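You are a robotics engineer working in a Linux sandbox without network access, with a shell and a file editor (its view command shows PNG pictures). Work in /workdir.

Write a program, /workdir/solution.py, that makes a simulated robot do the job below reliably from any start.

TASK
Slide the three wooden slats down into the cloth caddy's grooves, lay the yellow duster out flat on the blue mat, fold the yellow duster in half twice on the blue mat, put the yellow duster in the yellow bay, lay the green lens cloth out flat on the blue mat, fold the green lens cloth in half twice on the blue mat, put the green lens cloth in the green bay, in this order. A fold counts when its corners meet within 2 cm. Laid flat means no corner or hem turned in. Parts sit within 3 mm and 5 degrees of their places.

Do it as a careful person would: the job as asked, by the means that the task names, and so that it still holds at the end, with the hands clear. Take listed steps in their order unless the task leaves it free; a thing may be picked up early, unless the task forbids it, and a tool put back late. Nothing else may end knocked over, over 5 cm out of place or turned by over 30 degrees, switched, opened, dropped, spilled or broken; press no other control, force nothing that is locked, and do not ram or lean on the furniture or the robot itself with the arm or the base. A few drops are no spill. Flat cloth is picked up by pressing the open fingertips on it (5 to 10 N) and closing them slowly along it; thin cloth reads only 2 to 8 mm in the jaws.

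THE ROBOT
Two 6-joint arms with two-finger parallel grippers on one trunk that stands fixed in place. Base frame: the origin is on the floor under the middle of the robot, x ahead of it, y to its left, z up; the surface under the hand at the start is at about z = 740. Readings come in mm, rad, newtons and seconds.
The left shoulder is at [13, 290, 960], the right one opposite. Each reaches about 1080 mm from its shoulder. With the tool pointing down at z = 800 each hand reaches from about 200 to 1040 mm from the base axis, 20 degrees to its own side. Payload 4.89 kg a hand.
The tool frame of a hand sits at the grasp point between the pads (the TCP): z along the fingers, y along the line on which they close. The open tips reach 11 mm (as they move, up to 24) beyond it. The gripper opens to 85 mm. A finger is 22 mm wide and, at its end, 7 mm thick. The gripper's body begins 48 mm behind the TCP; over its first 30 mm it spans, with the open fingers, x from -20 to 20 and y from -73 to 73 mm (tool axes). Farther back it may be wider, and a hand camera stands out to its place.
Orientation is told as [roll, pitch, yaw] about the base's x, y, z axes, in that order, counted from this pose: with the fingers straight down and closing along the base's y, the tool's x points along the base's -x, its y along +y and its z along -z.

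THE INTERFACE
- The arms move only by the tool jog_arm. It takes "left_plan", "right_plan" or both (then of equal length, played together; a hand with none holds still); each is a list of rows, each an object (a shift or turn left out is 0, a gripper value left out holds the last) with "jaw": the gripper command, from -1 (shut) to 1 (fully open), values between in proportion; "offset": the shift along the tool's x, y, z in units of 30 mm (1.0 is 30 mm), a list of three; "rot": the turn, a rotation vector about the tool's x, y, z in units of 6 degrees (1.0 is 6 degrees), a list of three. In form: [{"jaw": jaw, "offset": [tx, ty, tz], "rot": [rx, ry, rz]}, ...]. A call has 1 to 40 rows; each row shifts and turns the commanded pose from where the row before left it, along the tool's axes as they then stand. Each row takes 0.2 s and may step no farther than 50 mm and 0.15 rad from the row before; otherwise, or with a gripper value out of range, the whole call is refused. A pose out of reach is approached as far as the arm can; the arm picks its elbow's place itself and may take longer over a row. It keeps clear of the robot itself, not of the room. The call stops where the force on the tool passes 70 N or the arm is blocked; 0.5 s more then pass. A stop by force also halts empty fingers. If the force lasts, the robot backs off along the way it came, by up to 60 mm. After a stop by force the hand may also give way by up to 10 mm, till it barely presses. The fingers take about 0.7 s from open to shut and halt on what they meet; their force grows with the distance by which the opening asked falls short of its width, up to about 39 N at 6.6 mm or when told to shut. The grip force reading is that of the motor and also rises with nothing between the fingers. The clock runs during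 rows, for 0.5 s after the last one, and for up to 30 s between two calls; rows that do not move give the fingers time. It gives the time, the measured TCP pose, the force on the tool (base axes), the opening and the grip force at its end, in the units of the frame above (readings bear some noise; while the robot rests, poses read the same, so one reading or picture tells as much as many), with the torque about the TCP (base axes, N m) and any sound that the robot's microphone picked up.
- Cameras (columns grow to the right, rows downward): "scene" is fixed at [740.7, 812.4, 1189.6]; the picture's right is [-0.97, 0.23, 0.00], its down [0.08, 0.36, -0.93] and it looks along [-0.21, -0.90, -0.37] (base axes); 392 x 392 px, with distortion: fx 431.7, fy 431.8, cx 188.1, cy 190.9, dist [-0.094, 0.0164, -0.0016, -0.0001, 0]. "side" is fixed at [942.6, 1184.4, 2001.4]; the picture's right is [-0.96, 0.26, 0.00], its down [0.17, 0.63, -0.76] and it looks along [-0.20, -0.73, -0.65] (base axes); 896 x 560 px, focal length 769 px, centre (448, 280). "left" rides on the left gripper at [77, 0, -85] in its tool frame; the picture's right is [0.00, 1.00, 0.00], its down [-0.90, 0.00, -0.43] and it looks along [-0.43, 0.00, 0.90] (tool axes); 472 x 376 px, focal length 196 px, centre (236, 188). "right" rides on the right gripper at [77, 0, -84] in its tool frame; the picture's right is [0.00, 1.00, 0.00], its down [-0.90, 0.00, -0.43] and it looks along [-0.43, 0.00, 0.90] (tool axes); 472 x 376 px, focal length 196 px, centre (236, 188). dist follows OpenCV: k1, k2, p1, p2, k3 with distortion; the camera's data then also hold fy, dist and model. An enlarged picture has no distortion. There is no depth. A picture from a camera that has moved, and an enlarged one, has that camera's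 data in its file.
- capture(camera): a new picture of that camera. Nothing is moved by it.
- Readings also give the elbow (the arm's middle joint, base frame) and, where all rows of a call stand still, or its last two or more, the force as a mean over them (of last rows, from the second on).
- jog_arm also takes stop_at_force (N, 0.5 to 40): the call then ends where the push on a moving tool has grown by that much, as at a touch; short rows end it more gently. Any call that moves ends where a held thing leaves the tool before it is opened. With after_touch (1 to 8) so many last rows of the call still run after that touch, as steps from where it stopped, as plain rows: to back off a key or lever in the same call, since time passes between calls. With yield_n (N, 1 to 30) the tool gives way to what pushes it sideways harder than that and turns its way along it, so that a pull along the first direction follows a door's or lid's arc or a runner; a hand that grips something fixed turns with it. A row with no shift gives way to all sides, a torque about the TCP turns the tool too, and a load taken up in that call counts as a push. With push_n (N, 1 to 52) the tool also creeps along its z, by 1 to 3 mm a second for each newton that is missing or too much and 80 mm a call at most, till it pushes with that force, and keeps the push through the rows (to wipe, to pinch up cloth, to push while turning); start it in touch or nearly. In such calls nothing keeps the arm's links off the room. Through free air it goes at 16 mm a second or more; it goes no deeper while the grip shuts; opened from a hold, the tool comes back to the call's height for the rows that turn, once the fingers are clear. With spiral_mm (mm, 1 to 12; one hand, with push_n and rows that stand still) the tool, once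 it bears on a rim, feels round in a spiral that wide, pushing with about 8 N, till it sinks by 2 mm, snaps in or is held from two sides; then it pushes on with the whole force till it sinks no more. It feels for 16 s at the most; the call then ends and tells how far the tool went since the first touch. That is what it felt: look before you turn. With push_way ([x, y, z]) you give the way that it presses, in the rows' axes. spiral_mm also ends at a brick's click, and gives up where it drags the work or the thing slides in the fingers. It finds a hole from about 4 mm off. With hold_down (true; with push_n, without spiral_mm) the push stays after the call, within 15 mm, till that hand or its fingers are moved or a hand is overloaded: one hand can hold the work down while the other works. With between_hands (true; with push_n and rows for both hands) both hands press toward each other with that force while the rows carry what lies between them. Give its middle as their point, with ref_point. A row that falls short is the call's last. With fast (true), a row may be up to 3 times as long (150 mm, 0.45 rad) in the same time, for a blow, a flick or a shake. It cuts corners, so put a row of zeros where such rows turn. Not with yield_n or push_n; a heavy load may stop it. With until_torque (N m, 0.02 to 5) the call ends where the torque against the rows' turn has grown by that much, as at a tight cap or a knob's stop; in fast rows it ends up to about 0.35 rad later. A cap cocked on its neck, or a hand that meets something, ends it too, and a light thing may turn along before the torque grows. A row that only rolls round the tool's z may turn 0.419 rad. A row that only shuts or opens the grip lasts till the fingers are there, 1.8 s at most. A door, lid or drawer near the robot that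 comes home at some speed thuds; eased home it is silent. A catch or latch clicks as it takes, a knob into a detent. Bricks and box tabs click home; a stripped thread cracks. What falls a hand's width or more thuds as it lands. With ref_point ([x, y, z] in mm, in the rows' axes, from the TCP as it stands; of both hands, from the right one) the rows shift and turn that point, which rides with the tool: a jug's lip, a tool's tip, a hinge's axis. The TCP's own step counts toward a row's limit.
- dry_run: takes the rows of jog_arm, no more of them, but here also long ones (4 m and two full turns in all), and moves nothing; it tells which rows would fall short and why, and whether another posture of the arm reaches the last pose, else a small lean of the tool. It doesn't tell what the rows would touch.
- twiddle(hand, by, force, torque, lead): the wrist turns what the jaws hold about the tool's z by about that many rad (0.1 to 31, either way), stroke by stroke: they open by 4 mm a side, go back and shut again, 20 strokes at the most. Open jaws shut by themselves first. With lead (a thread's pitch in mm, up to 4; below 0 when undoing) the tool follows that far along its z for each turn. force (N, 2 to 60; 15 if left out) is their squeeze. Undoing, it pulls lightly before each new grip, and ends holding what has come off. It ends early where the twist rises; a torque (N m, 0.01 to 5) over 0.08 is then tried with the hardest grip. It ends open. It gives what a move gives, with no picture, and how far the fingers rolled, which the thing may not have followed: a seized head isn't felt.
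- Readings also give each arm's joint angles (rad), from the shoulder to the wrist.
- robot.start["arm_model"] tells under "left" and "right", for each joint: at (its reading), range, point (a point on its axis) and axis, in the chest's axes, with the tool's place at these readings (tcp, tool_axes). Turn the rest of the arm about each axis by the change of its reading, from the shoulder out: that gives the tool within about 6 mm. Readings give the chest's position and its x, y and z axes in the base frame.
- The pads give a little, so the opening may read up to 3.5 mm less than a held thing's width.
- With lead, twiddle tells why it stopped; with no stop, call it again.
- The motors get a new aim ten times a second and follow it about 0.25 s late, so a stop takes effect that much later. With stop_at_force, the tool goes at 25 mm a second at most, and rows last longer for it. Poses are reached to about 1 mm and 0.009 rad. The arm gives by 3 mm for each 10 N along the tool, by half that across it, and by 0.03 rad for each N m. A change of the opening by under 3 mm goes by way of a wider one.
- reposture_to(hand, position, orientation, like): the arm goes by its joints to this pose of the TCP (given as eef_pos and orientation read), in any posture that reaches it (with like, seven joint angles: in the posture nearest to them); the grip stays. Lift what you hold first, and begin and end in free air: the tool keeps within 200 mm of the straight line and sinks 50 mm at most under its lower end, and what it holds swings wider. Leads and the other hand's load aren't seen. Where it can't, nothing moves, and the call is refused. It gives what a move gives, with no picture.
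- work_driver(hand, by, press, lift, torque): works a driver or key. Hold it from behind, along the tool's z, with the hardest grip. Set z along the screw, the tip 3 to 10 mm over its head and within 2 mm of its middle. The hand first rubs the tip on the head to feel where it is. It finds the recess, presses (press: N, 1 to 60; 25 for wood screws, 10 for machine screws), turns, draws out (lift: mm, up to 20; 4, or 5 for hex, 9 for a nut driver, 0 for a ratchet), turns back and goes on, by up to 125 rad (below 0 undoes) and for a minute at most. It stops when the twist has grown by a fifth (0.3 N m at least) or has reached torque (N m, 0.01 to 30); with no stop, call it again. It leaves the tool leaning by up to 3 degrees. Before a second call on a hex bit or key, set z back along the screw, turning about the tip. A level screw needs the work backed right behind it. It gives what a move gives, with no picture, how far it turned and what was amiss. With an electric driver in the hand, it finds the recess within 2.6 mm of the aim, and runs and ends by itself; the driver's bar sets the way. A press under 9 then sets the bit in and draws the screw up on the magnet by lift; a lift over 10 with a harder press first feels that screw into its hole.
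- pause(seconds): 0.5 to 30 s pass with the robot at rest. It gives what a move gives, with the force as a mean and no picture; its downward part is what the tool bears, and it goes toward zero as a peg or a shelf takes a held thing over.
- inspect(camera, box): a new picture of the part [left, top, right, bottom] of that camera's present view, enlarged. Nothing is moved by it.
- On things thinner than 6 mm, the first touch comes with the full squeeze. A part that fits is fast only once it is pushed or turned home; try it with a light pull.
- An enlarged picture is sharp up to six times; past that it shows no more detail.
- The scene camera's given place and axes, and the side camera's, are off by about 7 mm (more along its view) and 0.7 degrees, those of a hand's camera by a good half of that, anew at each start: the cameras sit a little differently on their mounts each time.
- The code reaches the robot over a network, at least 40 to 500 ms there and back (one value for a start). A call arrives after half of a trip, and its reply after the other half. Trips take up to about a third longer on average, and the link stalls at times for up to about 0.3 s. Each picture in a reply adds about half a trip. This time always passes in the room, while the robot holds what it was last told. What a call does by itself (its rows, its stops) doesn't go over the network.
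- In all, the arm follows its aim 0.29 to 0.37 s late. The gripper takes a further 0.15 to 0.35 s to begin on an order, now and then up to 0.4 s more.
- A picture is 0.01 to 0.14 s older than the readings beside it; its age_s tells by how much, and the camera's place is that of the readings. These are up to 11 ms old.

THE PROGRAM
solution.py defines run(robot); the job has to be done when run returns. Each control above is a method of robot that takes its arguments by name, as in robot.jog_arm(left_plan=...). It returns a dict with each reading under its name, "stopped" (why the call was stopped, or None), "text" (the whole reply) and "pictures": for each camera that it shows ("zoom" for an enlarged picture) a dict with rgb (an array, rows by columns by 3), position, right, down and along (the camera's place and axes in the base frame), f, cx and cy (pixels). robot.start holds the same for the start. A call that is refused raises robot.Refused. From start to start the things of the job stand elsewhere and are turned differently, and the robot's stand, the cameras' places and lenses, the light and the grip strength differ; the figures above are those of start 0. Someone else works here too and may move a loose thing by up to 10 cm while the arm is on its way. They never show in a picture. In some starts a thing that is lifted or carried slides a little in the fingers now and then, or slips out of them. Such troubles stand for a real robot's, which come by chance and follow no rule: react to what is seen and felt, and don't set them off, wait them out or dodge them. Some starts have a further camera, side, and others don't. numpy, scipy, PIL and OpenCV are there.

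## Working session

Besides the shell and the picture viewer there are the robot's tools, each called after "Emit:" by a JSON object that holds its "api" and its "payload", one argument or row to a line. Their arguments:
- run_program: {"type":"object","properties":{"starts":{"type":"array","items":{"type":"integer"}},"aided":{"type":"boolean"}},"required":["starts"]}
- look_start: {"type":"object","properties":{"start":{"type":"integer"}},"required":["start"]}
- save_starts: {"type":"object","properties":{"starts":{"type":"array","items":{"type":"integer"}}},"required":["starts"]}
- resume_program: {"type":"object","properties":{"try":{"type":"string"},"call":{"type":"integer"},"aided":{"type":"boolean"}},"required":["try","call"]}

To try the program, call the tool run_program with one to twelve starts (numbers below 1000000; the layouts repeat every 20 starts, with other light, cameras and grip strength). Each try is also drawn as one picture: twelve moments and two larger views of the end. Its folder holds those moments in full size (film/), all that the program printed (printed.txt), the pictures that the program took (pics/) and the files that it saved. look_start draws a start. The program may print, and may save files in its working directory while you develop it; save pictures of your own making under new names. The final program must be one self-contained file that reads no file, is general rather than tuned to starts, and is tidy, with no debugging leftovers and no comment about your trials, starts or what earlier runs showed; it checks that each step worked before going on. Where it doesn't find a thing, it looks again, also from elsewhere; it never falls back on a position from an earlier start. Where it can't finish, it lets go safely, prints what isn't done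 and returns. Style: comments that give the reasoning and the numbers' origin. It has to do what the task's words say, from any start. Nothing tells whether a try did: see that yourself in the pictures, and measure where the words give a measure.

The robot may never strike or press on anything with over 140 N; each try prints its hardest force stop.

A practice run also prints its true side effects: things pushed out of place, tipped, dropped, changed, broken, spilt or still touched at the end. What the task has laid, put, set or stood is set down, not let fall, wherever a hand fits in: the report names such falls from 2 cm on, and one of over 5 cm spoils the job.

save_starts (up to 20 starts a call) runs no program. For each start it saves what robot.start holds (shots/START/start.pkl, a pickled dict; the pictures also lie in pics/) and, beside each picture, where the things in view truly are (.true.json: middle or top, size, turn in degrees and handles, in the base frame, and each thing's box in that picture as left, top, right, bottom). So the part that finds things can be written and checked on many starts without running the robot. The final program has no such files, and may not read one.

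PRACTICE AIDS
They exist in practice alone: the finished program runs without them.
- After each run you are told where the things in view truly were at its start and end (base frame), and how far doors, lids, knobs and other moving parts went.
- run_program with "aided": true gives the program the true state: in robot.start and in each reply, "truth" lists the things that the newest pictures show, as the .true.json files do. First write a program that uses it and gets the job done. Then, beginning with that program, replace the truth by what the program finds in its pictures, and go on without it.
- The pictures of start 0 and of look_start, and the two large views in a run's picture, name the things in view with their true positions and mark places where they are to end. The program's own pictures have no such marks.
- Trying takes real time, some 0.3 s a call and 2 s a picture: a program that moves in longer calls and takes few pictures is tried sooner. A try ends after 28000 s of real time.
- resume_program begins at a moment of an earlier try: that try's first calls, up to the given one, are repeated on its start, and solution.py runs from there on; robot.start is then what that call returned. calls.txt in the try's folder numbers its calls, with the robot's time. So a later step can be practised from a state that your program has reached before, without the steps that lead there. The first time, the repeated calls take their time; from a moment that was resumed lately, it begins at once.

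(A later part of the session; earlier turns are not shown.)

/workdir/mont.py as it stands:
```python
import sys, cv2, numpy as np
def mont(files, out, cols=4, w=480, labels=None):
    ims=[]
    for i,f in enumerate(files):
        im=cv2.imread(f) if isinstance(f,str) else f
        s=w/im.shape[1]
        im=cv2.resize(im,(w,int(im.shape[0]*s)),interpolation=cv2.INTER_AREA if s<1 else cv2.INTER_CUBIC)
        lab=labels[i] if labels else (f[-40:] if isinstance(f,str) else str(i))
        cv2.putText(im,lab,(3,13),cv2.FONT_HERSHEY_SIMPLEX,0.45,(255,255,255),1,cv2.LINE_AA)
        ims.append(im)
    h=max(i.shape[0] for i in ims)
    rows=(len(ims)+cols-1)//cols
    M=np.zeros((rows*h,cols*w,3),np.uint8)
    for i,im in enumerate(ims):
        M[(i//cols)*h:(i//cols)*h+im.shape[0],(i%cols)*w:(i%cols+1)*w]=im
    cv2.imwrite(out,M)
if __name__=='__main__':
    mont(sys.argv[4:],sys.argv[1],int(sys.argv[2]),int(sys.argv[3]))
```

View /workdir/v/a.png

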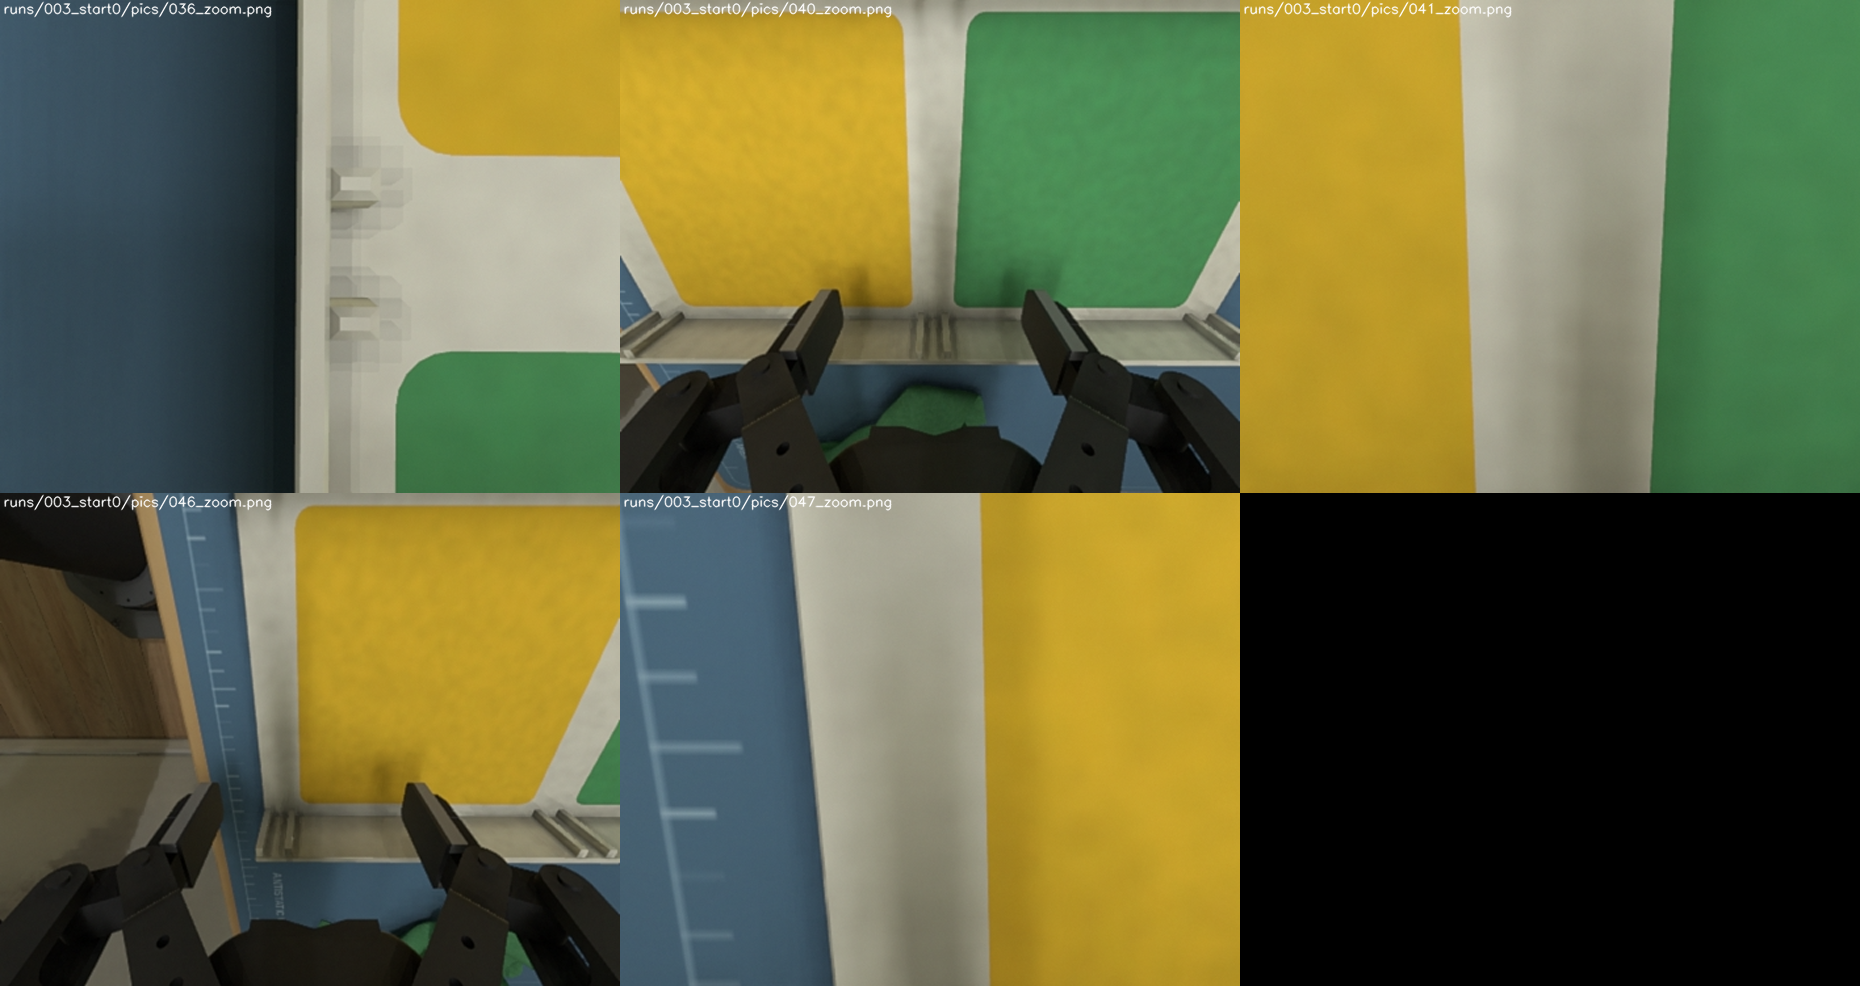

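```bash
cd /workdir; cat > solution.py <<'E'
import time, pickle, numpy as np, cv2
from scipy.spatial.transform import Rotation as Rot
np.set_printoptions(precision=1,suppress=True)
R0=np.diag([-1.,1,-1])
def run(robot):
    r=robot.start
    p0=np.array(r['left_eef_pos']);c=p0.copy()
    def rel(d,n,still=0,pause=False):
        nonlocal c
        c=c+d
        r=robot.jog_arm(left_plan=[{'offset':list(R0@np.array(d)/n/30)}]*n+[{}]*still)
        s=''
        if pause:
            q=robot.pause(seconds=1.5); s=np.array(q['left_eef_pos'])-c
        print(d,n,np.array(r['left_eef_pos'])-c,r['left_orientation'],s)
    rel([0,160,-60],5,pause=True)
    for n in (3,3,10):
        for d in ([100,0,0],[-100,0,0],[0,100,0],[0,-100,0],[0,0,-100],[0,0,100]):
            rel(d,n,pause=(n==3))
    for d in ([0,0,-2],[0,0,-2],[0,0,-2],[0,0,-2],[0,0,-10],[0,0,-10],[0,0,-10],[.5,0,0],[.5,0,0],[.5,0,0],[-.5,0,0],[-.5,0,0],[-.5,0,0],[0,.5,0],[0,.5,0],[0,-.5,0],[0,-.5,0]):
        rel(d,1)
    for j in (0.5,0,-.5,-.8,-1,1):
        r=robot.jog_arm(left_plan=[{'jaw':j}]); print(j,r['left_opening'],r['left_gripper_force'],r['time_s'])
E
```

```text
(no output)
```

Emit:
{"api": "run_program", "payload": {
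  "starts": [0]
}}

```text
start 0: the program ran to its end; ended at 93 s after 55 calls; force stops 0; side effects: none; picture: runs/004_start0/film.png
truly, at the start (base frame, mm): cloth caddy middle [635.0, -200.0, 760.0], turned -90.0 degrees; caddy slat middle [497.0, 8.0, 763.0], turned -134.0 degrees; caddy slat middle [701.0, 105.0, 763.0], turned 88.0 degrees; caddy slat middle [633.0, 29.0, 763.0], turned 88.0 degrees; yellow duster middle [554.0, 263.0, 754.0]; blue mat top [670.0, 100.0, 740.0], turned 90.0 degrees; yellow bay top [541.0, -200.0, 744.0], turned 0.0 degrees; green lens cloth middle [592.0, -436.0, 756.0]; green bay top [729.0, -200.0, 744.0], turned 0.0 degrees
truly, at the end (base frame, mm): cloth caddy middle [635.0, -200.0, 760.0], turned -90.0 degrees; caddy slat middle [497.0, 8.0, 763.0], turned -134.0 degrees; caddy slat middle [701.0, 105.0, 763.0], turned 88.0 degrees; caddy slat middle [633.0, 29.0, 763.0], turned 88.0 degrees; yellow duster middle [554.0, 263.0, 754.0]; blue mat top [670.0, 100.0, 740.0], turned 90.0 degrees; yellow bay top [541.0, -200.0, 744.0], turned 0.0 degrees; green lens cloth middle [592.0, -436.0, 756.0]; green bay top [729.0, -200.0, 744.0], turned 0.0 degrees; red t-shirt middle [756.0, 582.0, 774.0]
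[0, 160, -60] 5 [-0.3  1.   0. ] [-0.003, 0.0, 0.0] [-0.3  0.5  0.1]
[100, 0, 0] 3 [-0.2  2.2 -1.5] [0.0, 0.003, 0.0] [-0.4  2.3 -1.6]
[-100, 0, 0] 3 [-1.8 -0.6  1. ] [0.0, -0.003, 0.002] [-1.5 -0.6  0.8]
[0, 100, 0] 3 [-1.2 -0.3 -0.8] [-0.003, 0.0, 0.0] [-1.2 -0.5 -0.6]
[0, -100, 0] 3 [ 0.8 -2.3 -0.8] [0.002, 0.0, 0.0] [ 1.  -1.9 -1. ]
[0, 0, -100] 3 [1.9 0.6 1.4] [0.0, 0.001, 0.0] [1.7 0.5 1.4]
[0, 0, 100] 3 [-0.9  0.1  0.3] [0.0, -0.002, 0.002] [-0.7  0.   0.3]
[100, 0, 0] 3 [-1.7  2.9 -0.6] [0.0, 0.004, 0.0] [-1.8  3.  -0.7]
[-100, 0, 0] 3 [-2.9 -0.3 -1.1] [0.0, -0.004, 0.002] [-2.7 -0.4 -1. ]
[0, 100, 0] 3 [-1.6 -0.8  0.7] [-0.004, 0.0, -0.001] [-1.5 -0.8  0.7]
[0, -100, 0] 3 [-0.8 -1.3  0.7] [0.003, 0.0, 0.002] [-0.8 -1.1  0.8]
[0, 0, -100] 3 [ 3.1 -0.2 -3.1] [0.0, 0.002, 0.0] [ 2.9 -0.1 -3.2]
[0, 0, 100] 3 [-0.9 -1.9 -1.2] [0.0, -0.002, 0.0] [-0.6 -1.8 -1.2]
[100, 0, 0] 10 [ 1.   1.8 -0.6] [0.0, 0.002, 0.0] 
[-100, 0, 0] 10 [ 0.3  0.4 -1.1] [0.0, -0.002, 0.0] 
[0, 100, 0] 10 [0.6 0.6 0.4] [-0.002, 0.0, 0.0] 
[0, -100, 0] 10 [ 0.  -2.3 -0.4] [0.0, 0.0, 0.0] 
[0, 0, -100] 10 [-0.3  0.   0.3] [0.0, 0.0, 0.0] 
[0, 0, 100] 10 [-0.8  0.4  1.2] [0.0, 0.0, 0.0] 
[0, 0, -2] 1 [-0.7  0.4  0.2] [0.0, 0.0, 0.0] 
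[0, 0, -2] 1 [ 0.4  0.  -0.1] [0.0, 0.0, 0.0] 
[0, 0, -2] 1 [0.4 0.2 0.1] [0.0, 0.0, 0.0] 
[0, 0, -2] 1 [0.4 0.1 0.1] [0.0, 0.0, 0.0] 
[0, 0, -10] 1 [0.3 0.3 0. ] [0.0, 0.0, 0.0] 
[0, 0, -10] 1 [-0.6 -0.6  0.6] [0.0, 0.0, 0.0] 
[0, 0, -10] 1 [-0.5 -0.1  0. ] [0.0, 0.002, 0.0] 
[0.5, 0, 0] 1 [-0.1 -0.5  0.2] [0.0, 0.0, 0.0] 
[0.5, 0, 0] 1 [-0.7 -0.5  0.2] [0.0, 0.0, 0.0] 
[0.5, 0, 0] 1 [-0.1 -0.7  0.1] [0.0, 0.0, 0.0] 
[-0.5, 0, 0] 1 [-0.5 -0.5  0.2] [0.0, 0.0, 0.0] 
[-0.5, 0, 0] 1 [0.2 0.2 1.1] [0.0, 0.0, 0.002] 
[-0.5, 0, 0] 1 [-0.5 -0.6  0.8] [0.0, 0.0, 0.0] 
[0, 0.5, 0] 1 [-0.4 -1.1  0.9] [0.0, 0.0, 0.0] 
[0, 0.5, 0] 1 [-0.5 -1.6  0.9] [0.0, 0.0, 0.0] 
[0, -0.5, 0] 1 [-0.5 -1.  -0.3] [0.0, 0.0, 0.0] 
[0, -0.5, 0] 1 [-0.5 -0.5 -0.3] [0.0, 0.0, 0.0] 
0.5 64.4 0.1 85.2
0 42.5 0.0 86.7
-0.5 21.0 0.1 88.1
-0.8 8.9 0.0 89.6
-1 0.1 31.6 91.1
1 84.8 0.1 92.9
```

```bash
cd /workdir; head -22 runs/004_start0/printed.txt
```

```text
[0, 160, -60] 5 [-0.3  1.   0. ] [-0.003, 0.0, 0.0] [-0.3  0.5  0.1]
[100, 0, 0] 3 [-0.2  2.2 -1.5] [0.0, 0.003, 0.0] [-0.4  2.3 -1.6]
[-100, 0, 0] 3 [-1.8 -0.6  1. ] [0.0, -0.003, 0.002] [-1.5 -0.6  0.8]
[0, 100, 0] 3 [-1.2 -0.3 -0.8] [-0.003, 0.0, 0.0] [-1.2 -0.5 -0.6]
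[0, -100, 0] 3 [ 0.8 -2.3 -0.8] [0.002, 0.0, 0.0] [ 1.  -1.9 -1. ]
[0, 0, -100] 3 [1.9 0.6 1.4] [0.0, 0.001, 0.0] [1.7 0.5 1.4]
[0, 0, 100] 3 [-0.9  0.1  0.3] [0.0, -0.002, 0.002] [-0.7  0.   0.3]
[100, 0, 0] 3 [-1.7  2.9 -0.6] [0.0, 0.004, 0.0] [-1.8  3.  -0.7]
[-100, 0, 0] 3 [-2.9 -0.3 -1.1] [0.0, -0.004, 0.002] [-2.7 -0.4 -1. ]
[0, 100, 0] 3 [-1.6 -0.8  0.7] [-0.004, 0.0, -0.001] [-1.5 -0.8  0.7]
[0, -100, 0] 3 [-0.8 -1.3  0.7] [0.003, 0.0, 0.002] [-0.8 -1.1  0.8]
[0, 0, -100] 3 [ 3.1 -0.2 -3.1] [0.0, 0.002, 0.0] [ 2.9 -0.1 -3.2]
[0, 0, 100] 3 [-0.9 -1.9 -1.2] [0.0, -0.002, 0.0] [-0.6 -1.8 -1.2]
[100, 0, 0] 10 [ 1.   1.8 -0.6] [0.0, 0.002, 0.0] 
[-100, 0, 0] 10 [ 0.3  0.4 -1.1] [0.0, -0.002, 0.0] 
[0, 100, 0] 10 [0.6 0.6 0.4] [-0.002, 0.0, 0.0] 
[0, -100, 0] 10 [ 0.  -2.3 -0.4] [0.0, 0.0, 0.0] 
[0, 0, -100] 10 [-0.3  0.   0.3] [0.0, 0.0, 0.0] 
[0, 0, 100] 10 [-0.8  0.4  1.2] [0.0, 0.0, 0.0] 
[0, 0, -2] 1 [-0.7  0.4  0.2] [0.0, 0.0, 0.0] 
[0, 0, -2] 1 [ 0.4  0.  -0.1] [0.0, 0.0, 0.0] 
[0, 0, -2] 1 [0.4 0.2 0.1] [0.0, 0.0, 0.0] 
```

```bash
mkdir -p /workdir/src; cd /workdir; cat > src/a_base.py <<'E'
import math

import cv2
import numpy as np
from scipy import ndimage, optimize
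from scipy.spatial.transform import Rotation

HANDS = ("left", "right")
DOWN = np.diag([-1.0, 1.0, -1.0])   # tool axes at orientation [0, 0, 0]
UP = np.array([0.0, 0.0, 1.0])
ROW_S = 0.2                         # a row's duration
FULL_OPEN = 85.0


class Trouble(Exception):
    """A step that can't be finished; the message says what is wrong."""


def unit(v):
    v = np.asarray(v, float)
    return v / max(np.linalg.norm(v), 1e-9)


def norm(v):
    return float(np.linalg.norm(v))


def at(xy, z):
    return np.array([xy[0], xy[1], z], float)


def heading(v):
    return math.atan2(v[1], v[0])


def way(angle):
    return np.array([math.cos(angle), math.sin(angle)])


def left_of(v):
    return np.array([-v[1], v[0]])


def wrap(angle, period=2 * math.pi):
    return (angle + period / 2) % period - period / 2


def turn(rotvec):
    return Rotation.from_rotvec(rotvec).as_matrix()


def rotvec_between(a, b):
    """The turn from axes a to axes b, in a's own axes."""
    return Rotation.from_matrix(a.T @ b).as_rotvec()


def tool_axes(yaw=0.0, lean=(0.0, 0.0)):
    """Fingers down, turned by yaw; the wrist then leans over toward `lean`
    (a level vector whose length is the angle)."""
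    return turn([-lean[1], lean[0], 0.0]) @ turn([0.0, 0.0, yaw]) @ DOWN


def tip_length(opening):
    """How far the fingertips reach beyond the TCP: they swing on an arc, from
    11 mm when open to 24 mm when shut (the robot's description)."""
    return 24.0 - 13.0 * (opening / FULL_OPEN) ** 2.2


class Pose:
    def __init__(self, p, axes):
        self.p = np.array(p, float)
        self.axes = np.array(axes, float)

    def moved(self, shift):
        return Pose(self.p + shift, self.axes)

    def raised(self, dz):
        return self.moved(UP * dz)

    def at_height(self, z):
        return Pose(at(self.p, z), self.axes)

    def toward(self, other, s):
        return Pose(self.p + s * (other.p - self.p),
                    self.axes @ turn(s * rotvec_between(self.axes, other.axes)))


class Rig:
    """The robot behind absolute poses: keeps the commanded pose of each hand
    and turns paths into rows."""

    def __init__(self, robot):
        self.robot = robot
        self.reading = robot.start
        self.aim = {h: self.measured(h) for h in HANDS}
        self.gap = {h: FULL_OPEN for h in HANDS}
        self.mount = {h: np.zeros(6) for h in HANDS}

    def measured(self, hand):
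        r = self.reading
        return Pose(r[hand + "_eef_pos"],
                    Rotation.from_euler("xyz", r[hand + "_orientation"]).as_matrix() @ DOWN)

    def opening(self, hand):
        return self.reading[hand + "_opening"]

    def force(self, hand):
        r = self.reading
        return np.array(r.get(hand + "_mean force", r[hand + "_wrist_force"]), float)

    def play(self, poses, gaps=None, **options):
        """Runs through one pose (and jaw gap) per row and hand. Returns why it stopped, or None."""
        gaps = gaps or {}
        count = max(len(v) for v in list(poses.values()) + list(gaps.values()))
        for first in range(0, count, 40):
            plans = {}
            for hand in set(poses) | set(gaps):
                rows = []
                for i in range(first, min(first + 40, count)):
                    row, now = {}, self.aim[hand]
                    if hand in poses:
                        nxt = poses[hand][min(i, len(poses[hand]) - 1)]
                        row["offset"] = (now.axes.T @ (nxt.p - now.p) / 30.0).tolist()
                        row["rot"] = (rotvec_between(now.axes, nxt.axes) / math.radians(6)).tolist()
                        self.aim[hand] = nxt
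                    if hand in gaps:
                        self.gap[hand] = gaps[hand][min(i, len(gaps[hand]) - 1)]
                        row["jaw"] = float(np.clip(2 * self.gap[hand] / FULL_OPEN - 1, -1, 1))
                    rows.append(row)
                plans[hand + "_plan"] = rows
            self.reading = self.robot.jog_arm(**plans, **options)
            trace(self, plans, options)
            stopped = self.reading["stopped"]
            if stopped or "push_n" in options or "yield_n" in options:
                for name in plans:
                    hand = name[:-len("_plan")]
                    self.aim[hand] = self.measured(hand)
            if stopped:
                return stopped
        return None

    def move(self, goals, speed=200.0, gaps=None, still=0, **options):
        """Each hand in `goals` goes through its list of poses, the hands keeping in step.
        The last rows slow down, since the arm misses its aim in proportion to its speed."""
        paths = {h: [self.aim[h]] + (list(g) if isinstance(g, (list, tuple)) else [g])
                 for h, g in goals.items()}
        legs = len(next(iter(paths.values()))) - 1
        step = min(speed * ROW_S, 48.0)
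        cost = [max(max(norm(p[i + 1].p - p[i].p) / step,
                        norm(rotvec_between(p[i].axes, p[i + 1].axes)) / 0.145, 1e-6)
                    for p in paths.values()) for i in range(legs)]
        marks = np.concatenate([[0.0], np.cumsum(cost)])
        total = marks[-1]
        ease = [0.4, 0.15] if step > 12 else []
        steps = np.array([1.0] * max(1, math.ceil(total - sum(ease))) + ease)
        along = np.interp(np.cumsum(steps) / steps.sum() * total, marks, np.arange(legs + 1))
        poses = {}
        for hand, p in paths.items():
            legs_at = np.minimum(along.astype(int), legs - 1)
            poses[hand] = [p[k].toward(p[k + 1], s - k) for k, s in zip(legs_at, along)]
            poses[hand] += [p[-1]] * still
        return self.play(poses, {h: [g] for h, g in (gaps or {}).items()}, **options)

    def jaws(self, gaps):
        return self.play({}, {h: [g] for h, g in gaps.items()})

    def settle(self, goals, within=1.0, tries=3):
        """Takes out what the hands are off by, in free air."""
        for _ in range(tries):
            off = [h for h, g in goals.items()
                   if norm(self.measured(h).p - g.p) > within
                   or norm(rotvec_between(self.measured(h).axes, g.axes)) > 0.005 * within]
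            if not off:
                return
            for h in off:
                self.aim[h] = self.measured(h)
            self.move({h: goals[h] for h in off}, speed=40)

    def look(self, hand, box=None):
        if box is None:
            picture = self.robot.capture(camera=hand)["pictures"][hand]
        else:
            picture = self.robot.inspect(camera=hand, box=[int(round(b)) for b in box])["pictures"]["zoom"]
        return picture
E
cat > src/z_trace.py <<'E'
np.set_printoptions(precision=1, suppress=True, linewidth=200)
VERB = [True]
def trace(rig, plans, options):
    if not VERB[0]: return
    r = rig.reading
    s = 't=%.1f ' % r['time_s']
    for n in sorted(plans):
        h = n[:-5]
        s += '%s n%d p%s e%s F%s o%.1f g%.0f | ' % (h[0], len(plans[n]), np.array(r[h + '_eef_pos']), rig.measured(h).p - rig.aim[h].p, rig.force(h), r[h + '_opening'], r[h + '_gripper_force'])
    extra = [l for l in r['text'].split('\n') if not (l.startswith(('left_', 'right_', 'time_s', 'chest', 'stops so')) or 'joints allow' in l)]
    print(s, options or '', ' / '.join(extra))
def truth(r, name):
    return [t for t in r.get('truth', []) if t['name'] == name]
E
cat > src/exp1.py <<'E'
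import time
def run(robot):
    rig=Rig(robot)
    def snap():
        r=robot.capture(camera='side'); print(time.time()-t0, truth(r,'yellow duster'))
    t0=time.time()
    rig.move({'right':Pose([500,-250,1000],tool_axes())})
    c=np.array([674,238.]); g=c+unit([554-674,263-238])*25
    ax=tool_axes(heading(c-g))
    rig.move({'left':Pose(at(g,800),ax)},gaps={'left':40})
    rig.look('left')
    rig.move({'left':Pose(at(g,770),ax)})
    rig.move({'left':Pose(at(g,750),ax)},speed=15,stop_at_force=5)
    rig.look('left')
    rig.play({},{'left':list(np.linspace(40,0,8))+[0,0,0]},push_n=7)
    rig.look('left'); snap()
    rig.move({'left':Pose(at(g,850),ax)},speed=100)
    rig.look('left'); snap()
    rig.move({'left':Pose([600,263,1200],ax)},speed=150)
    snap()
    robot.pause(seconds=2); snap()
    rig.move({'right':Pose([550,-150,1000],tool_axes(math.pi/2,(0,-0.9)))})
    rig.look('right'); robot.capture(camera='scene')
    rig.move({'left':[Pose([750,263,1120],ax),Pose([450,263,780],ax)]},speed=150)
    snap()
    rig.jaws({'left':40})
    rig.move({'left':Pose([550,263,1050],tool_axes())},gaps={'left':85})
    rig.look('left'); snap()
E
cat src/a_base.py src/z_trace.py src/exp1.py > solution.py
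```

```text
(no output)
```

Emit:
{"api": "run_program", "payload": {
  "starts": [0],
  "aided": true
}}

```text
start 0: the program ran to its end; ended at 39 s after 25 calls; force stops 0; side effects: none; picture: runs/005_start0/film.png
truly, at the start (base frame, mm): cloth caddy middle [635.0, -200.0, 760.0], turned -90.0 degrees; caddy slat middle [497.0, 8.0, 763.0], turned -134.0 degrees; caddy slat middle [701.0, 105.0, 763.0], turned 88.0 degrees; caddy slat middle [633.0, 29.0, 763.0], turned 88.0 degrees; yellow duster middle [554.0, 263.0, 754.0]; blue mat top [670.0, 100.0, 740.0], turned 90.0 degrees; yellow bay top [541.0, -200.0, 744.0], turned 0.0 degrees; green lens cloth middle [592.0, -436.0, 756.0]; green bay top [729.0, -200.0, 744.0], turned 0.0 degrees
truly, at the end (base frame, mm): cloth caddy middle [635.0, -200.0, 760.0], turned -90.0 degrees; caddy slat middle [497.0, 8.0, 763.0], turned -134.0 degrees; caddy slat middle [701.0, 105.0, 763.0], turned 88.0 degrees; caddy slat middle [633.0, 29.0, 763.0], turned 88.0 degrees; yellow duster middle [600.0, 246.0, 753.0]; blue mat top [670.0, 100.0, 740.0], turned 90.0 degrees; yellow bay top [541.0, -200.0, 744.0], turned 0.0 degrees; green lens cloth middle [592.0, -436.0, 756.0]; green bay top [729.0, -200.0, 744.0], turned 0.0 degrees
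t=1.9 r n5 p[ 499.5 -249.6  999.9] e[-0.5  0.4 -0.1] F[-0.5  0.2  0.4] o85.2 g0 |   
t=4.7 l n10 p[650.  240.9 799.7] e[ 0.5 -2.2 -0.3] F[0.2 0.  0.9] o40.6 g0 |   
t=6.5 l n3 p[648.8 242.  771.3] e[-0.7 -1.1  1.3] F[-0.2 -0.6 -0.3] o40.6 g0 |   
t=8.1 l n7 p[648.6 242.  764.2] e[-0.9 -1.1 14.2] F[0.2 0.5 1.5] o40.6 g0 |  {'stop_at_force': 5} stopped in row 5 (left hand): the force on the tool changed by as much as was asked; the commanded pose now lies on the row's line, as far along as the tool got
t=13.3 l n11 p[649.  242.6 765.7] e[0.4 0.6 1.5] F[-0.1 -0.2  6.9] o2.1 g39 |  {'push_n': 7} 
46.3572039604187 [{'name': 'yellow duster', 'centre': [555.0, 264.0, 754.0], 'corners': [[476.0, 272.0, 752.0], [537.0, 140.0, 741.0], [673.0, 246.0, 750.0], [606.0, 349.0, 752.0]], 'top_z': 797.0}]
t=15.9 l n6 p[649.9 244.  845.3] e[ 0.4  0.9 -4.7] F[ 0.7 -0.1  0.7] o2.1 g39 |   
60.850308895111084 [{'name': 'yellow duster', 'centre': [559.0, 262.0, 761.0], 'corners': [[477.0, 271.0, 753.0], [537.0, 140.0, 741.0], [674.0, 247.0, 830.0], [604.0, 354.0, 751.0]], 'top_z': 832.0}]
t=20.2 l n14 p[ 600.   262.8 1198.2] e[ 0.  -0.2 -1.8] F[ 0.8 -0.7 -0.3] o2.1 g40 |   
77.42233681678772 [{'name': 'yellow duster', 'centre': [595.0, 263.0, 995.0], 'corners': [[544.0, 323.0, 899.0], [565.0, 212.0, 874.0], [655.0, 214.0, 921.0], [636.0, 319.0, 933.0]], 'top_z': 1185.0}]
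88.29869866371155 [{'name': 'yellow duster', 'centre': [596.0, 261.0, 995.0], 'corners': [[536.0, 315.0, 906.0], [589.0, 198.0, 864.0], [666.0, 232.0, 921.0], [621.0, 326.0, 933.0]], 'top_z': 1185.0}]
t=27.3 r n14 p[ 550.1 -149.6  999.8] e[ 0.1  0.4 -0.2] F[-0.5  0.2  0.5] o85.2 g0 |   
t=33.4 l n23 p[449.8 261.1 776.7] e[-0.2 -1.9 -3.3] F[-0.9 -0.8  0.7] o2.1 g39 |   
131.7426199913025 [{'name': 'yellow duster', 'centre': [600.0, 246.0, 754.0], 'corners': [[446.0, 262.0, 752.0], [554.0, 189.0, 750.0], [725.0, 205.0, 768.0], [629.0, 332.0, 741.0]], 'top_z': 790.0}]
t=35.4 l n1 p[449.9 261.1 776.8] e[-0.1 -1.9 -3.2] F[ 0.3 -0.   0.1] o39.9 g0 |   
t=38.1 l n9 p[ 550.7  261.3 1046.4] e[ 0.7 -1.7 -3.6] F[-0.3 -1.1  0.5] o84.9 g0 |   
142.98342728614807 [{'name': 'yellow duster', 'centre': [600.0, 246.0, 753.0], 'corners': [[435.0, 277.0, 763.0], [555.0, 188.0, 750.0], [726.0, 204.0, 767.0], [673.0, 310.0, 748.0]], 'top_z': 789.0}]
```

```bash
cd /workdir; R=$(ls -d runs/* | tail -1); python3 mont.py v/a.png 4 472 $(ls $R/pics/*.png | grep -v /000_)
```

```text
(no output)
```

View /workdir/v/a.png

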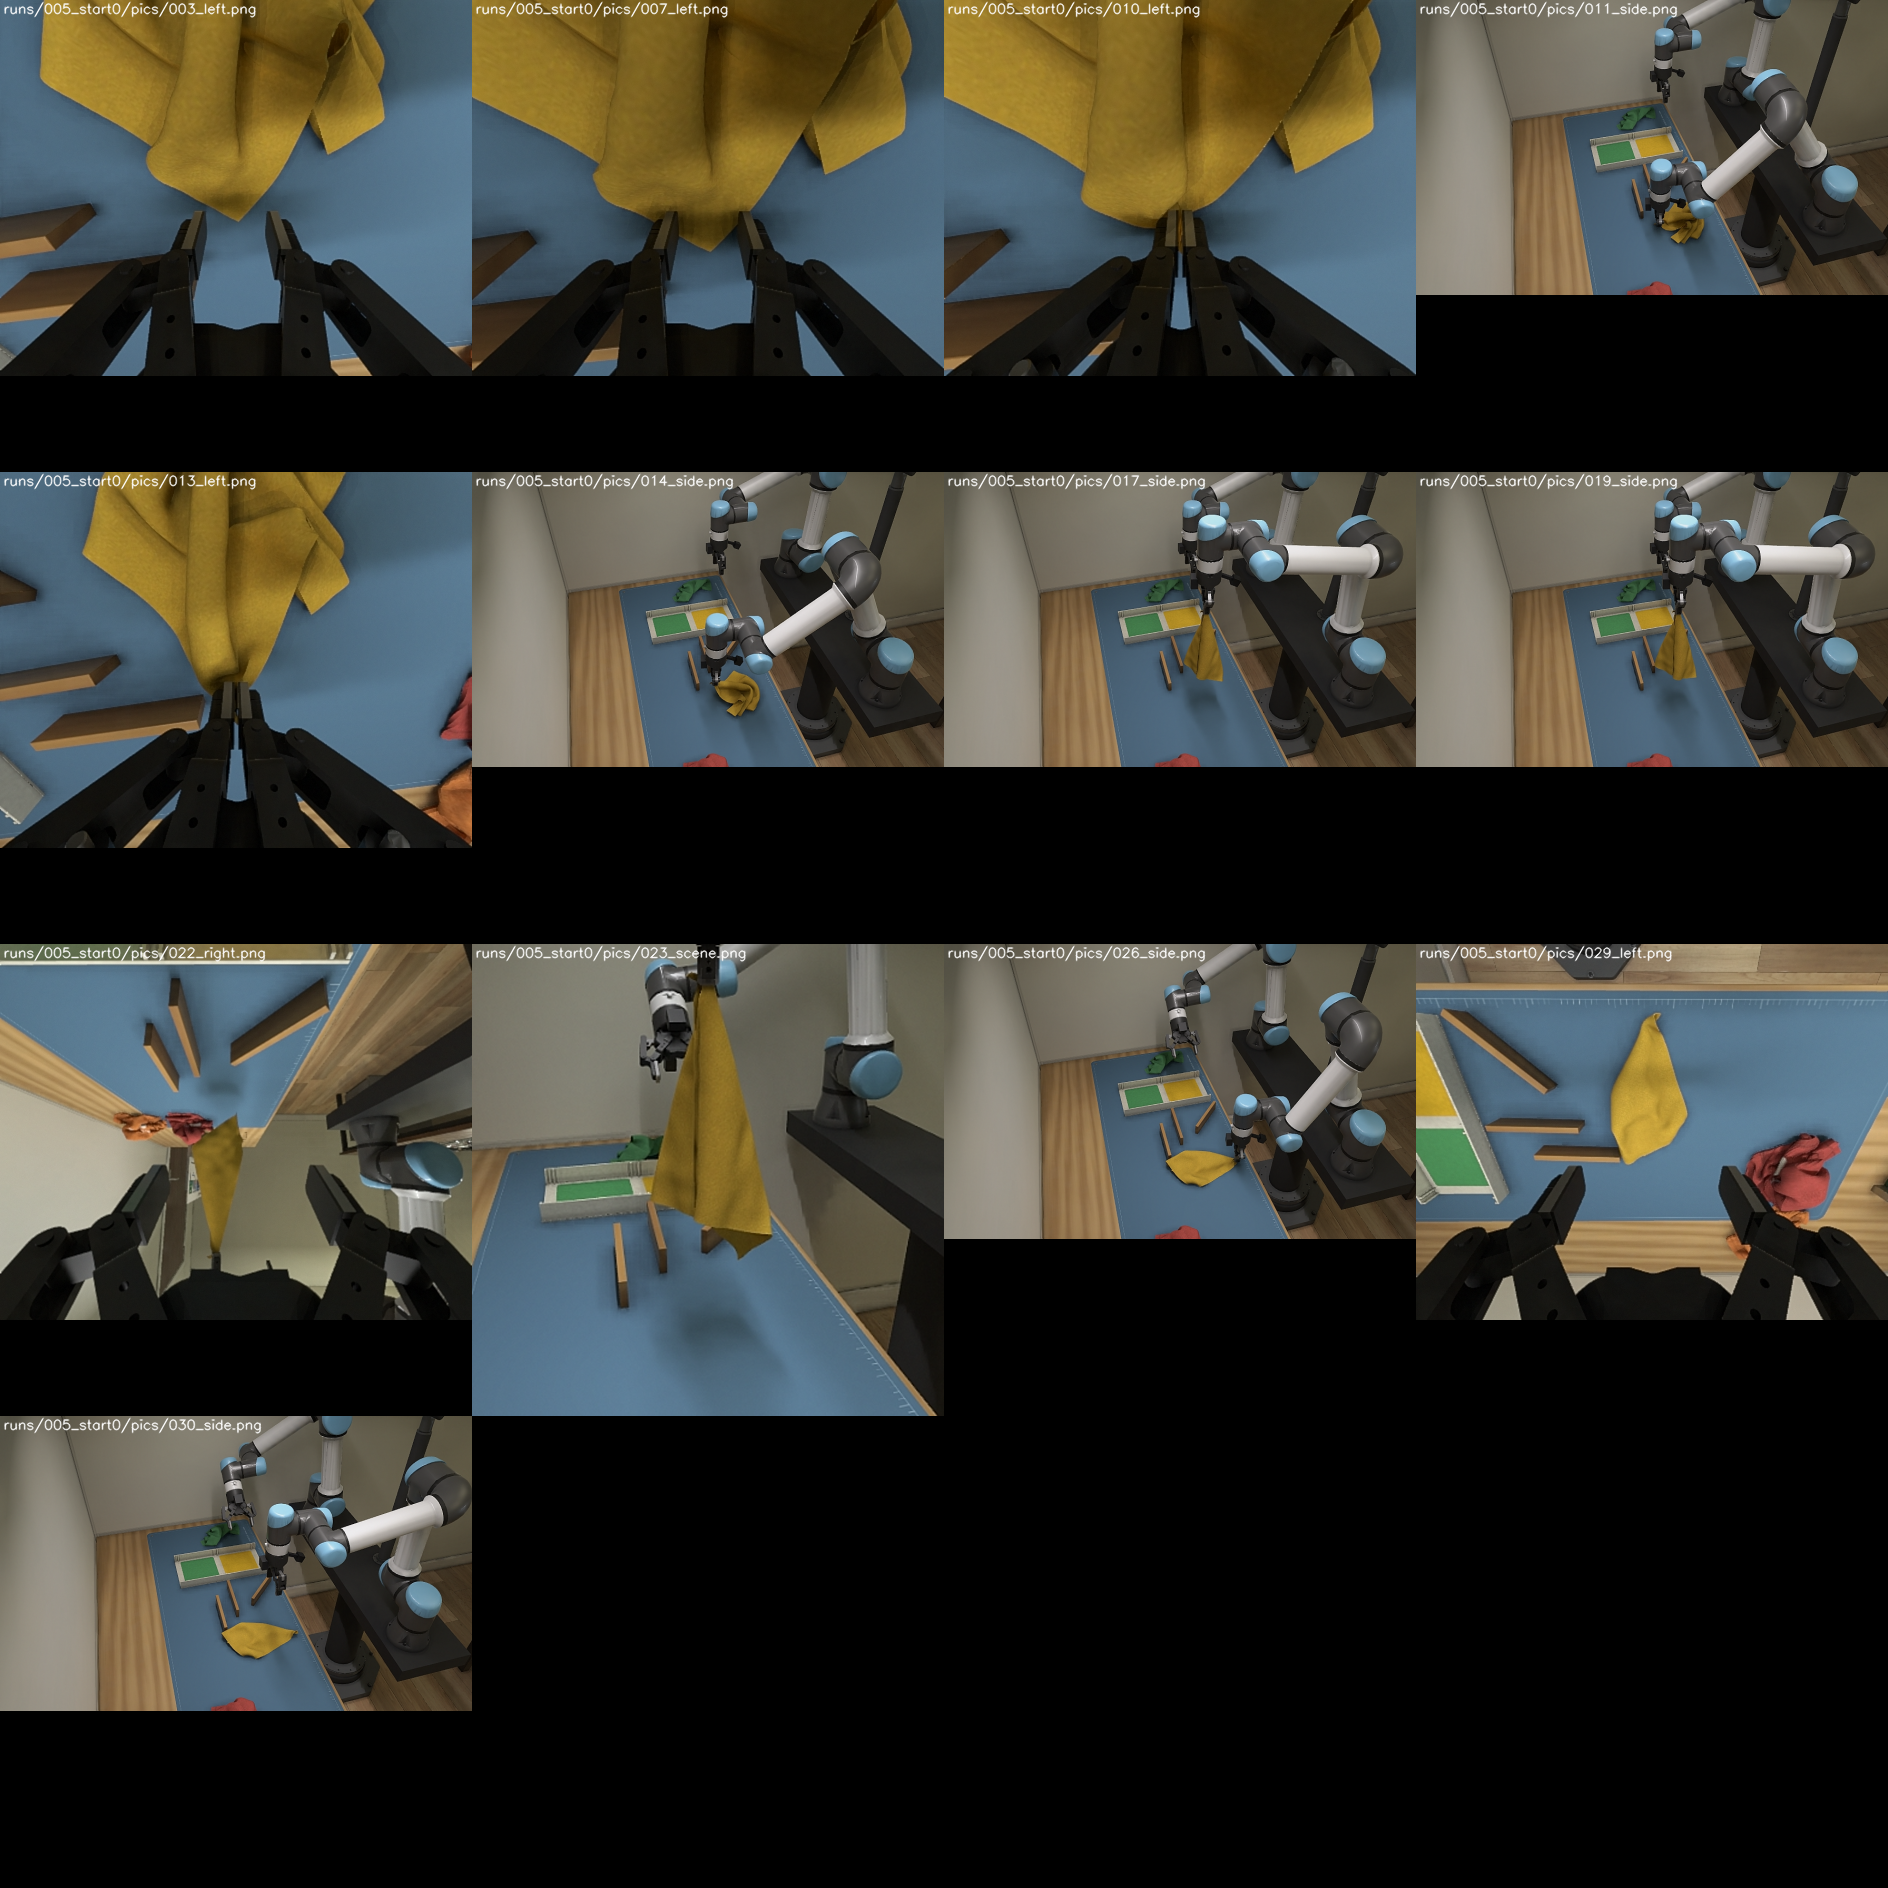

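```bash
cd /workdir; cat > stats.py <<'E'
import pickle, json, numpy as np, cv2
def proj(p,X):
    d=np.array(X)-p['position']; z=d@p['along']
    return p['cx']+p['f']*(d@p['right'])/z, p['cy']+p['f']*(d@p['down'])/z
for i in range(20):
    s=pickle.load(open(f'shots/{i}/start.pkl','rb'))
    T=json.load(open(f'shots/{i}/pics/000_side.true.json'))['things']
    out=f'{i:2d} '
    for name in ('blue mat','yellow bay','green bay','cloth caddy','yellow duster','green lens cloth'):
        t=[x for x in T if x['name']==name][0]
        X=np.array(t.get('top',t.get('centre')),float)
        if name=='blue mat': X=X+[150,120,0]
        if name=='cloth caddy': X[2]=744
        for h in (('right','left') if X[1]<-100 else ('left',)):
            p=s['pictures'][h];u,v=proj(p,X)
            if 4<u<468 and 4<v<225:
                c=np.median(p['rgb'][int(v)-2:int(v)+3,int(u)-2:int(u)+3].reshape(-1,3),0)+1
                out+=f"{name[:8]} {c[1]:3.0f} {np.log(c[0]/c[1]):5.2f} {np.log(c[2]/c[1]):5.2f} | "
                break
        else: out+=' '*27
    print(out, round(s['pictures']['left']['f']), round(s['pictures']['right']['f']))
E
python3 stats.py; python3 mont.py v/a.png 5 380 $(for i in $(seq 0 19); do echo shots/$i/pics/000_right.png; done)
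```

```text
 0                            yellow b 169  0.20 -1.32 | green ba 141 -0.62 -0.48 | cloth ca 220  0.01 -0.11 | yellow d 159  0.20 -1.01 | green le 107 -0.53 -0.44 |  196 196
 1                            yellow b 175  0.24 -1.34 | green ba 150 -0.56 -0.51 | cloth ca 209  0.06 -0.13 | yellow d 200  0.24 -1.05 | green le  95 -0.48 -0.46 |  196 196
 2 blue mat  97 -0.22  0.08 | yellow b 137  0.27 -1.45 | green ba 109 -0.53 -0.61 | cloth ca 158  0.08 -0.17 | yellow d  65  0.40 -1.69 | green le  77 -0.45 -0.49 |  196 196
 3 blue mat  98 -0.25  0.15 | yellow b 155  0.24 -1.31 | green ba 106 -0.57 -0.52 | cloth ca 174  0.04 -0.10 | yellow d 125  0.25 -1.07 | green le  90 -0.49 -0.44 |  196 196
 4 blue mat  94 -0.29  0.17 | yellow b 158  0.22 -1.32 | green ba 125 -0.61 -0.52 | cloth ca 190  0.03 -0.12 |                            green le  90 -0.51 -0.46 |  196 196
 5 blue mat  90 -0.24  0.12 | yellow b 169  0.25 -1.42 | green ba 132 -0.57 -0.58 | cloth ca 205  0.06 -0.16 |                            green le 103 -0.46 -0.49 |  196 196
 6 blue mat  88 -0.33  0.11 | yellow b 136  0.22 -1.36 | green ba 111 -0.63 -0.54 | cloth ca 163  0.02 -0.12 |                            green le  69 -0.55 -0.50 |  196 196
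 7 blue mat 116 -0.28  0.12 | yellow b 129  0.27 -1.49 | green ba 103 -0.59 -0.59 | cloth ca 154  0.08 -0.16 | yellow d 120  0.24 -1.12 | green le  84 -0.46 -0.52 |  196 196
 8 blue mat 118 -0.33  0.21 | yellow b 162  0.21 -1.30 | green ba 136 -0.61 -0.48 | cloth ca 191  0.02 -0.10 | yellow d 133  0.18 -1.02 | green le  98 -0.51 -0.43 |  196 196
 9 blue mat 124 -0.27  0.11 | yellow b 144  0.27 -1.50 | green ba 114 -0.56 -0.63 | cloth ca 165  0.09 -0.21 | yellow d 117  0.26 -1.21 | green le  82 -0.46 -0.58 |  196 196
10 blue mat  96 -0.33  0.17 | yellow b 172  0.22 -1.30 | green ba 137 -0.59 -0.48 | cloth ca 203  0.03 -0.10 | yellow d 131  0.19 -1.00 | green le  85 -0.49 -0.44 |  196 196
11 blue mat  98 -0.31  0.18 | yellow b 160  0.20 -1.27 | green ba 120 -0.63 -0.47 | cloth ca 182  0.01 -0.07 | yellow d 143  0.20 -1.01 | green le  90 -0.53 -0.41 |  196 196
12 blue mat  89 -0.27  0.13 | yellow b 145  0.27 -1.42 | green ba 112 -0.56 -0.58 | cloth ca 172  0.08 -0.16 |                            green le  80 -0.45 -0.51 |  196 196
13                            yellow b 182  0.23 -1.38 | green ba 128 -0.59 -0.56 | cloth ca 177  0.05 -0.15 | yellow d 141  0.24 -1.08 |                             196 196
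14 blue mat 118 -0.26  0.13 | yellow b 153  0.23 -1.39 | green ba 122 -0.58 -0.56 | cloth ca 176  0.05 -0.12 | yellow d  77  0.37 -1.57 | green le  97 -0.50 -0.46 |  196 196
15                            yellow b 161  0.24 -1.34 | green ba 124 -0.60 -0.53 | cloth ca 169  0.03 -0.13 | yellow d 104  0.25 -1.15 | green le  97 -0.50 -0.46 |  196 196
16                            yellow b 132  0.24 -1.39 | green ba 127 -0.61 -0.47 | cloth ca 179  0.03 -0.11 | yellow d 124  0.23 -1.04 | green le  80 -0.49 -0.45 |  196 196
17 blue mat  90 -0.33  0.15 | yellow b 179  0.19 -1.28 | green ba 145 -0.62 -0.49 | cloth ca 209  0.01 -0.10 |                            green le 109 -0.52 -0.41 |  196 196
18                            yellow b 120  0.25 -1.53 | green ba 108 -0.59 -0.59 | cloth ca 137  0.05 -0.21 | yellow d  96  0.26 -1.20 | green le  74 -0.52 -0.57 |  196 196
19 blue mat 145 -0.25  0.10 | yellow b 146  0.27 -1.49 | green ba 111 -0.55 -0.63 | cloth ca 168  0.08 -0.20 | yellow d 159  0.25 -1.10 | green le  75 -0.47 -0.58 |  196 196
```

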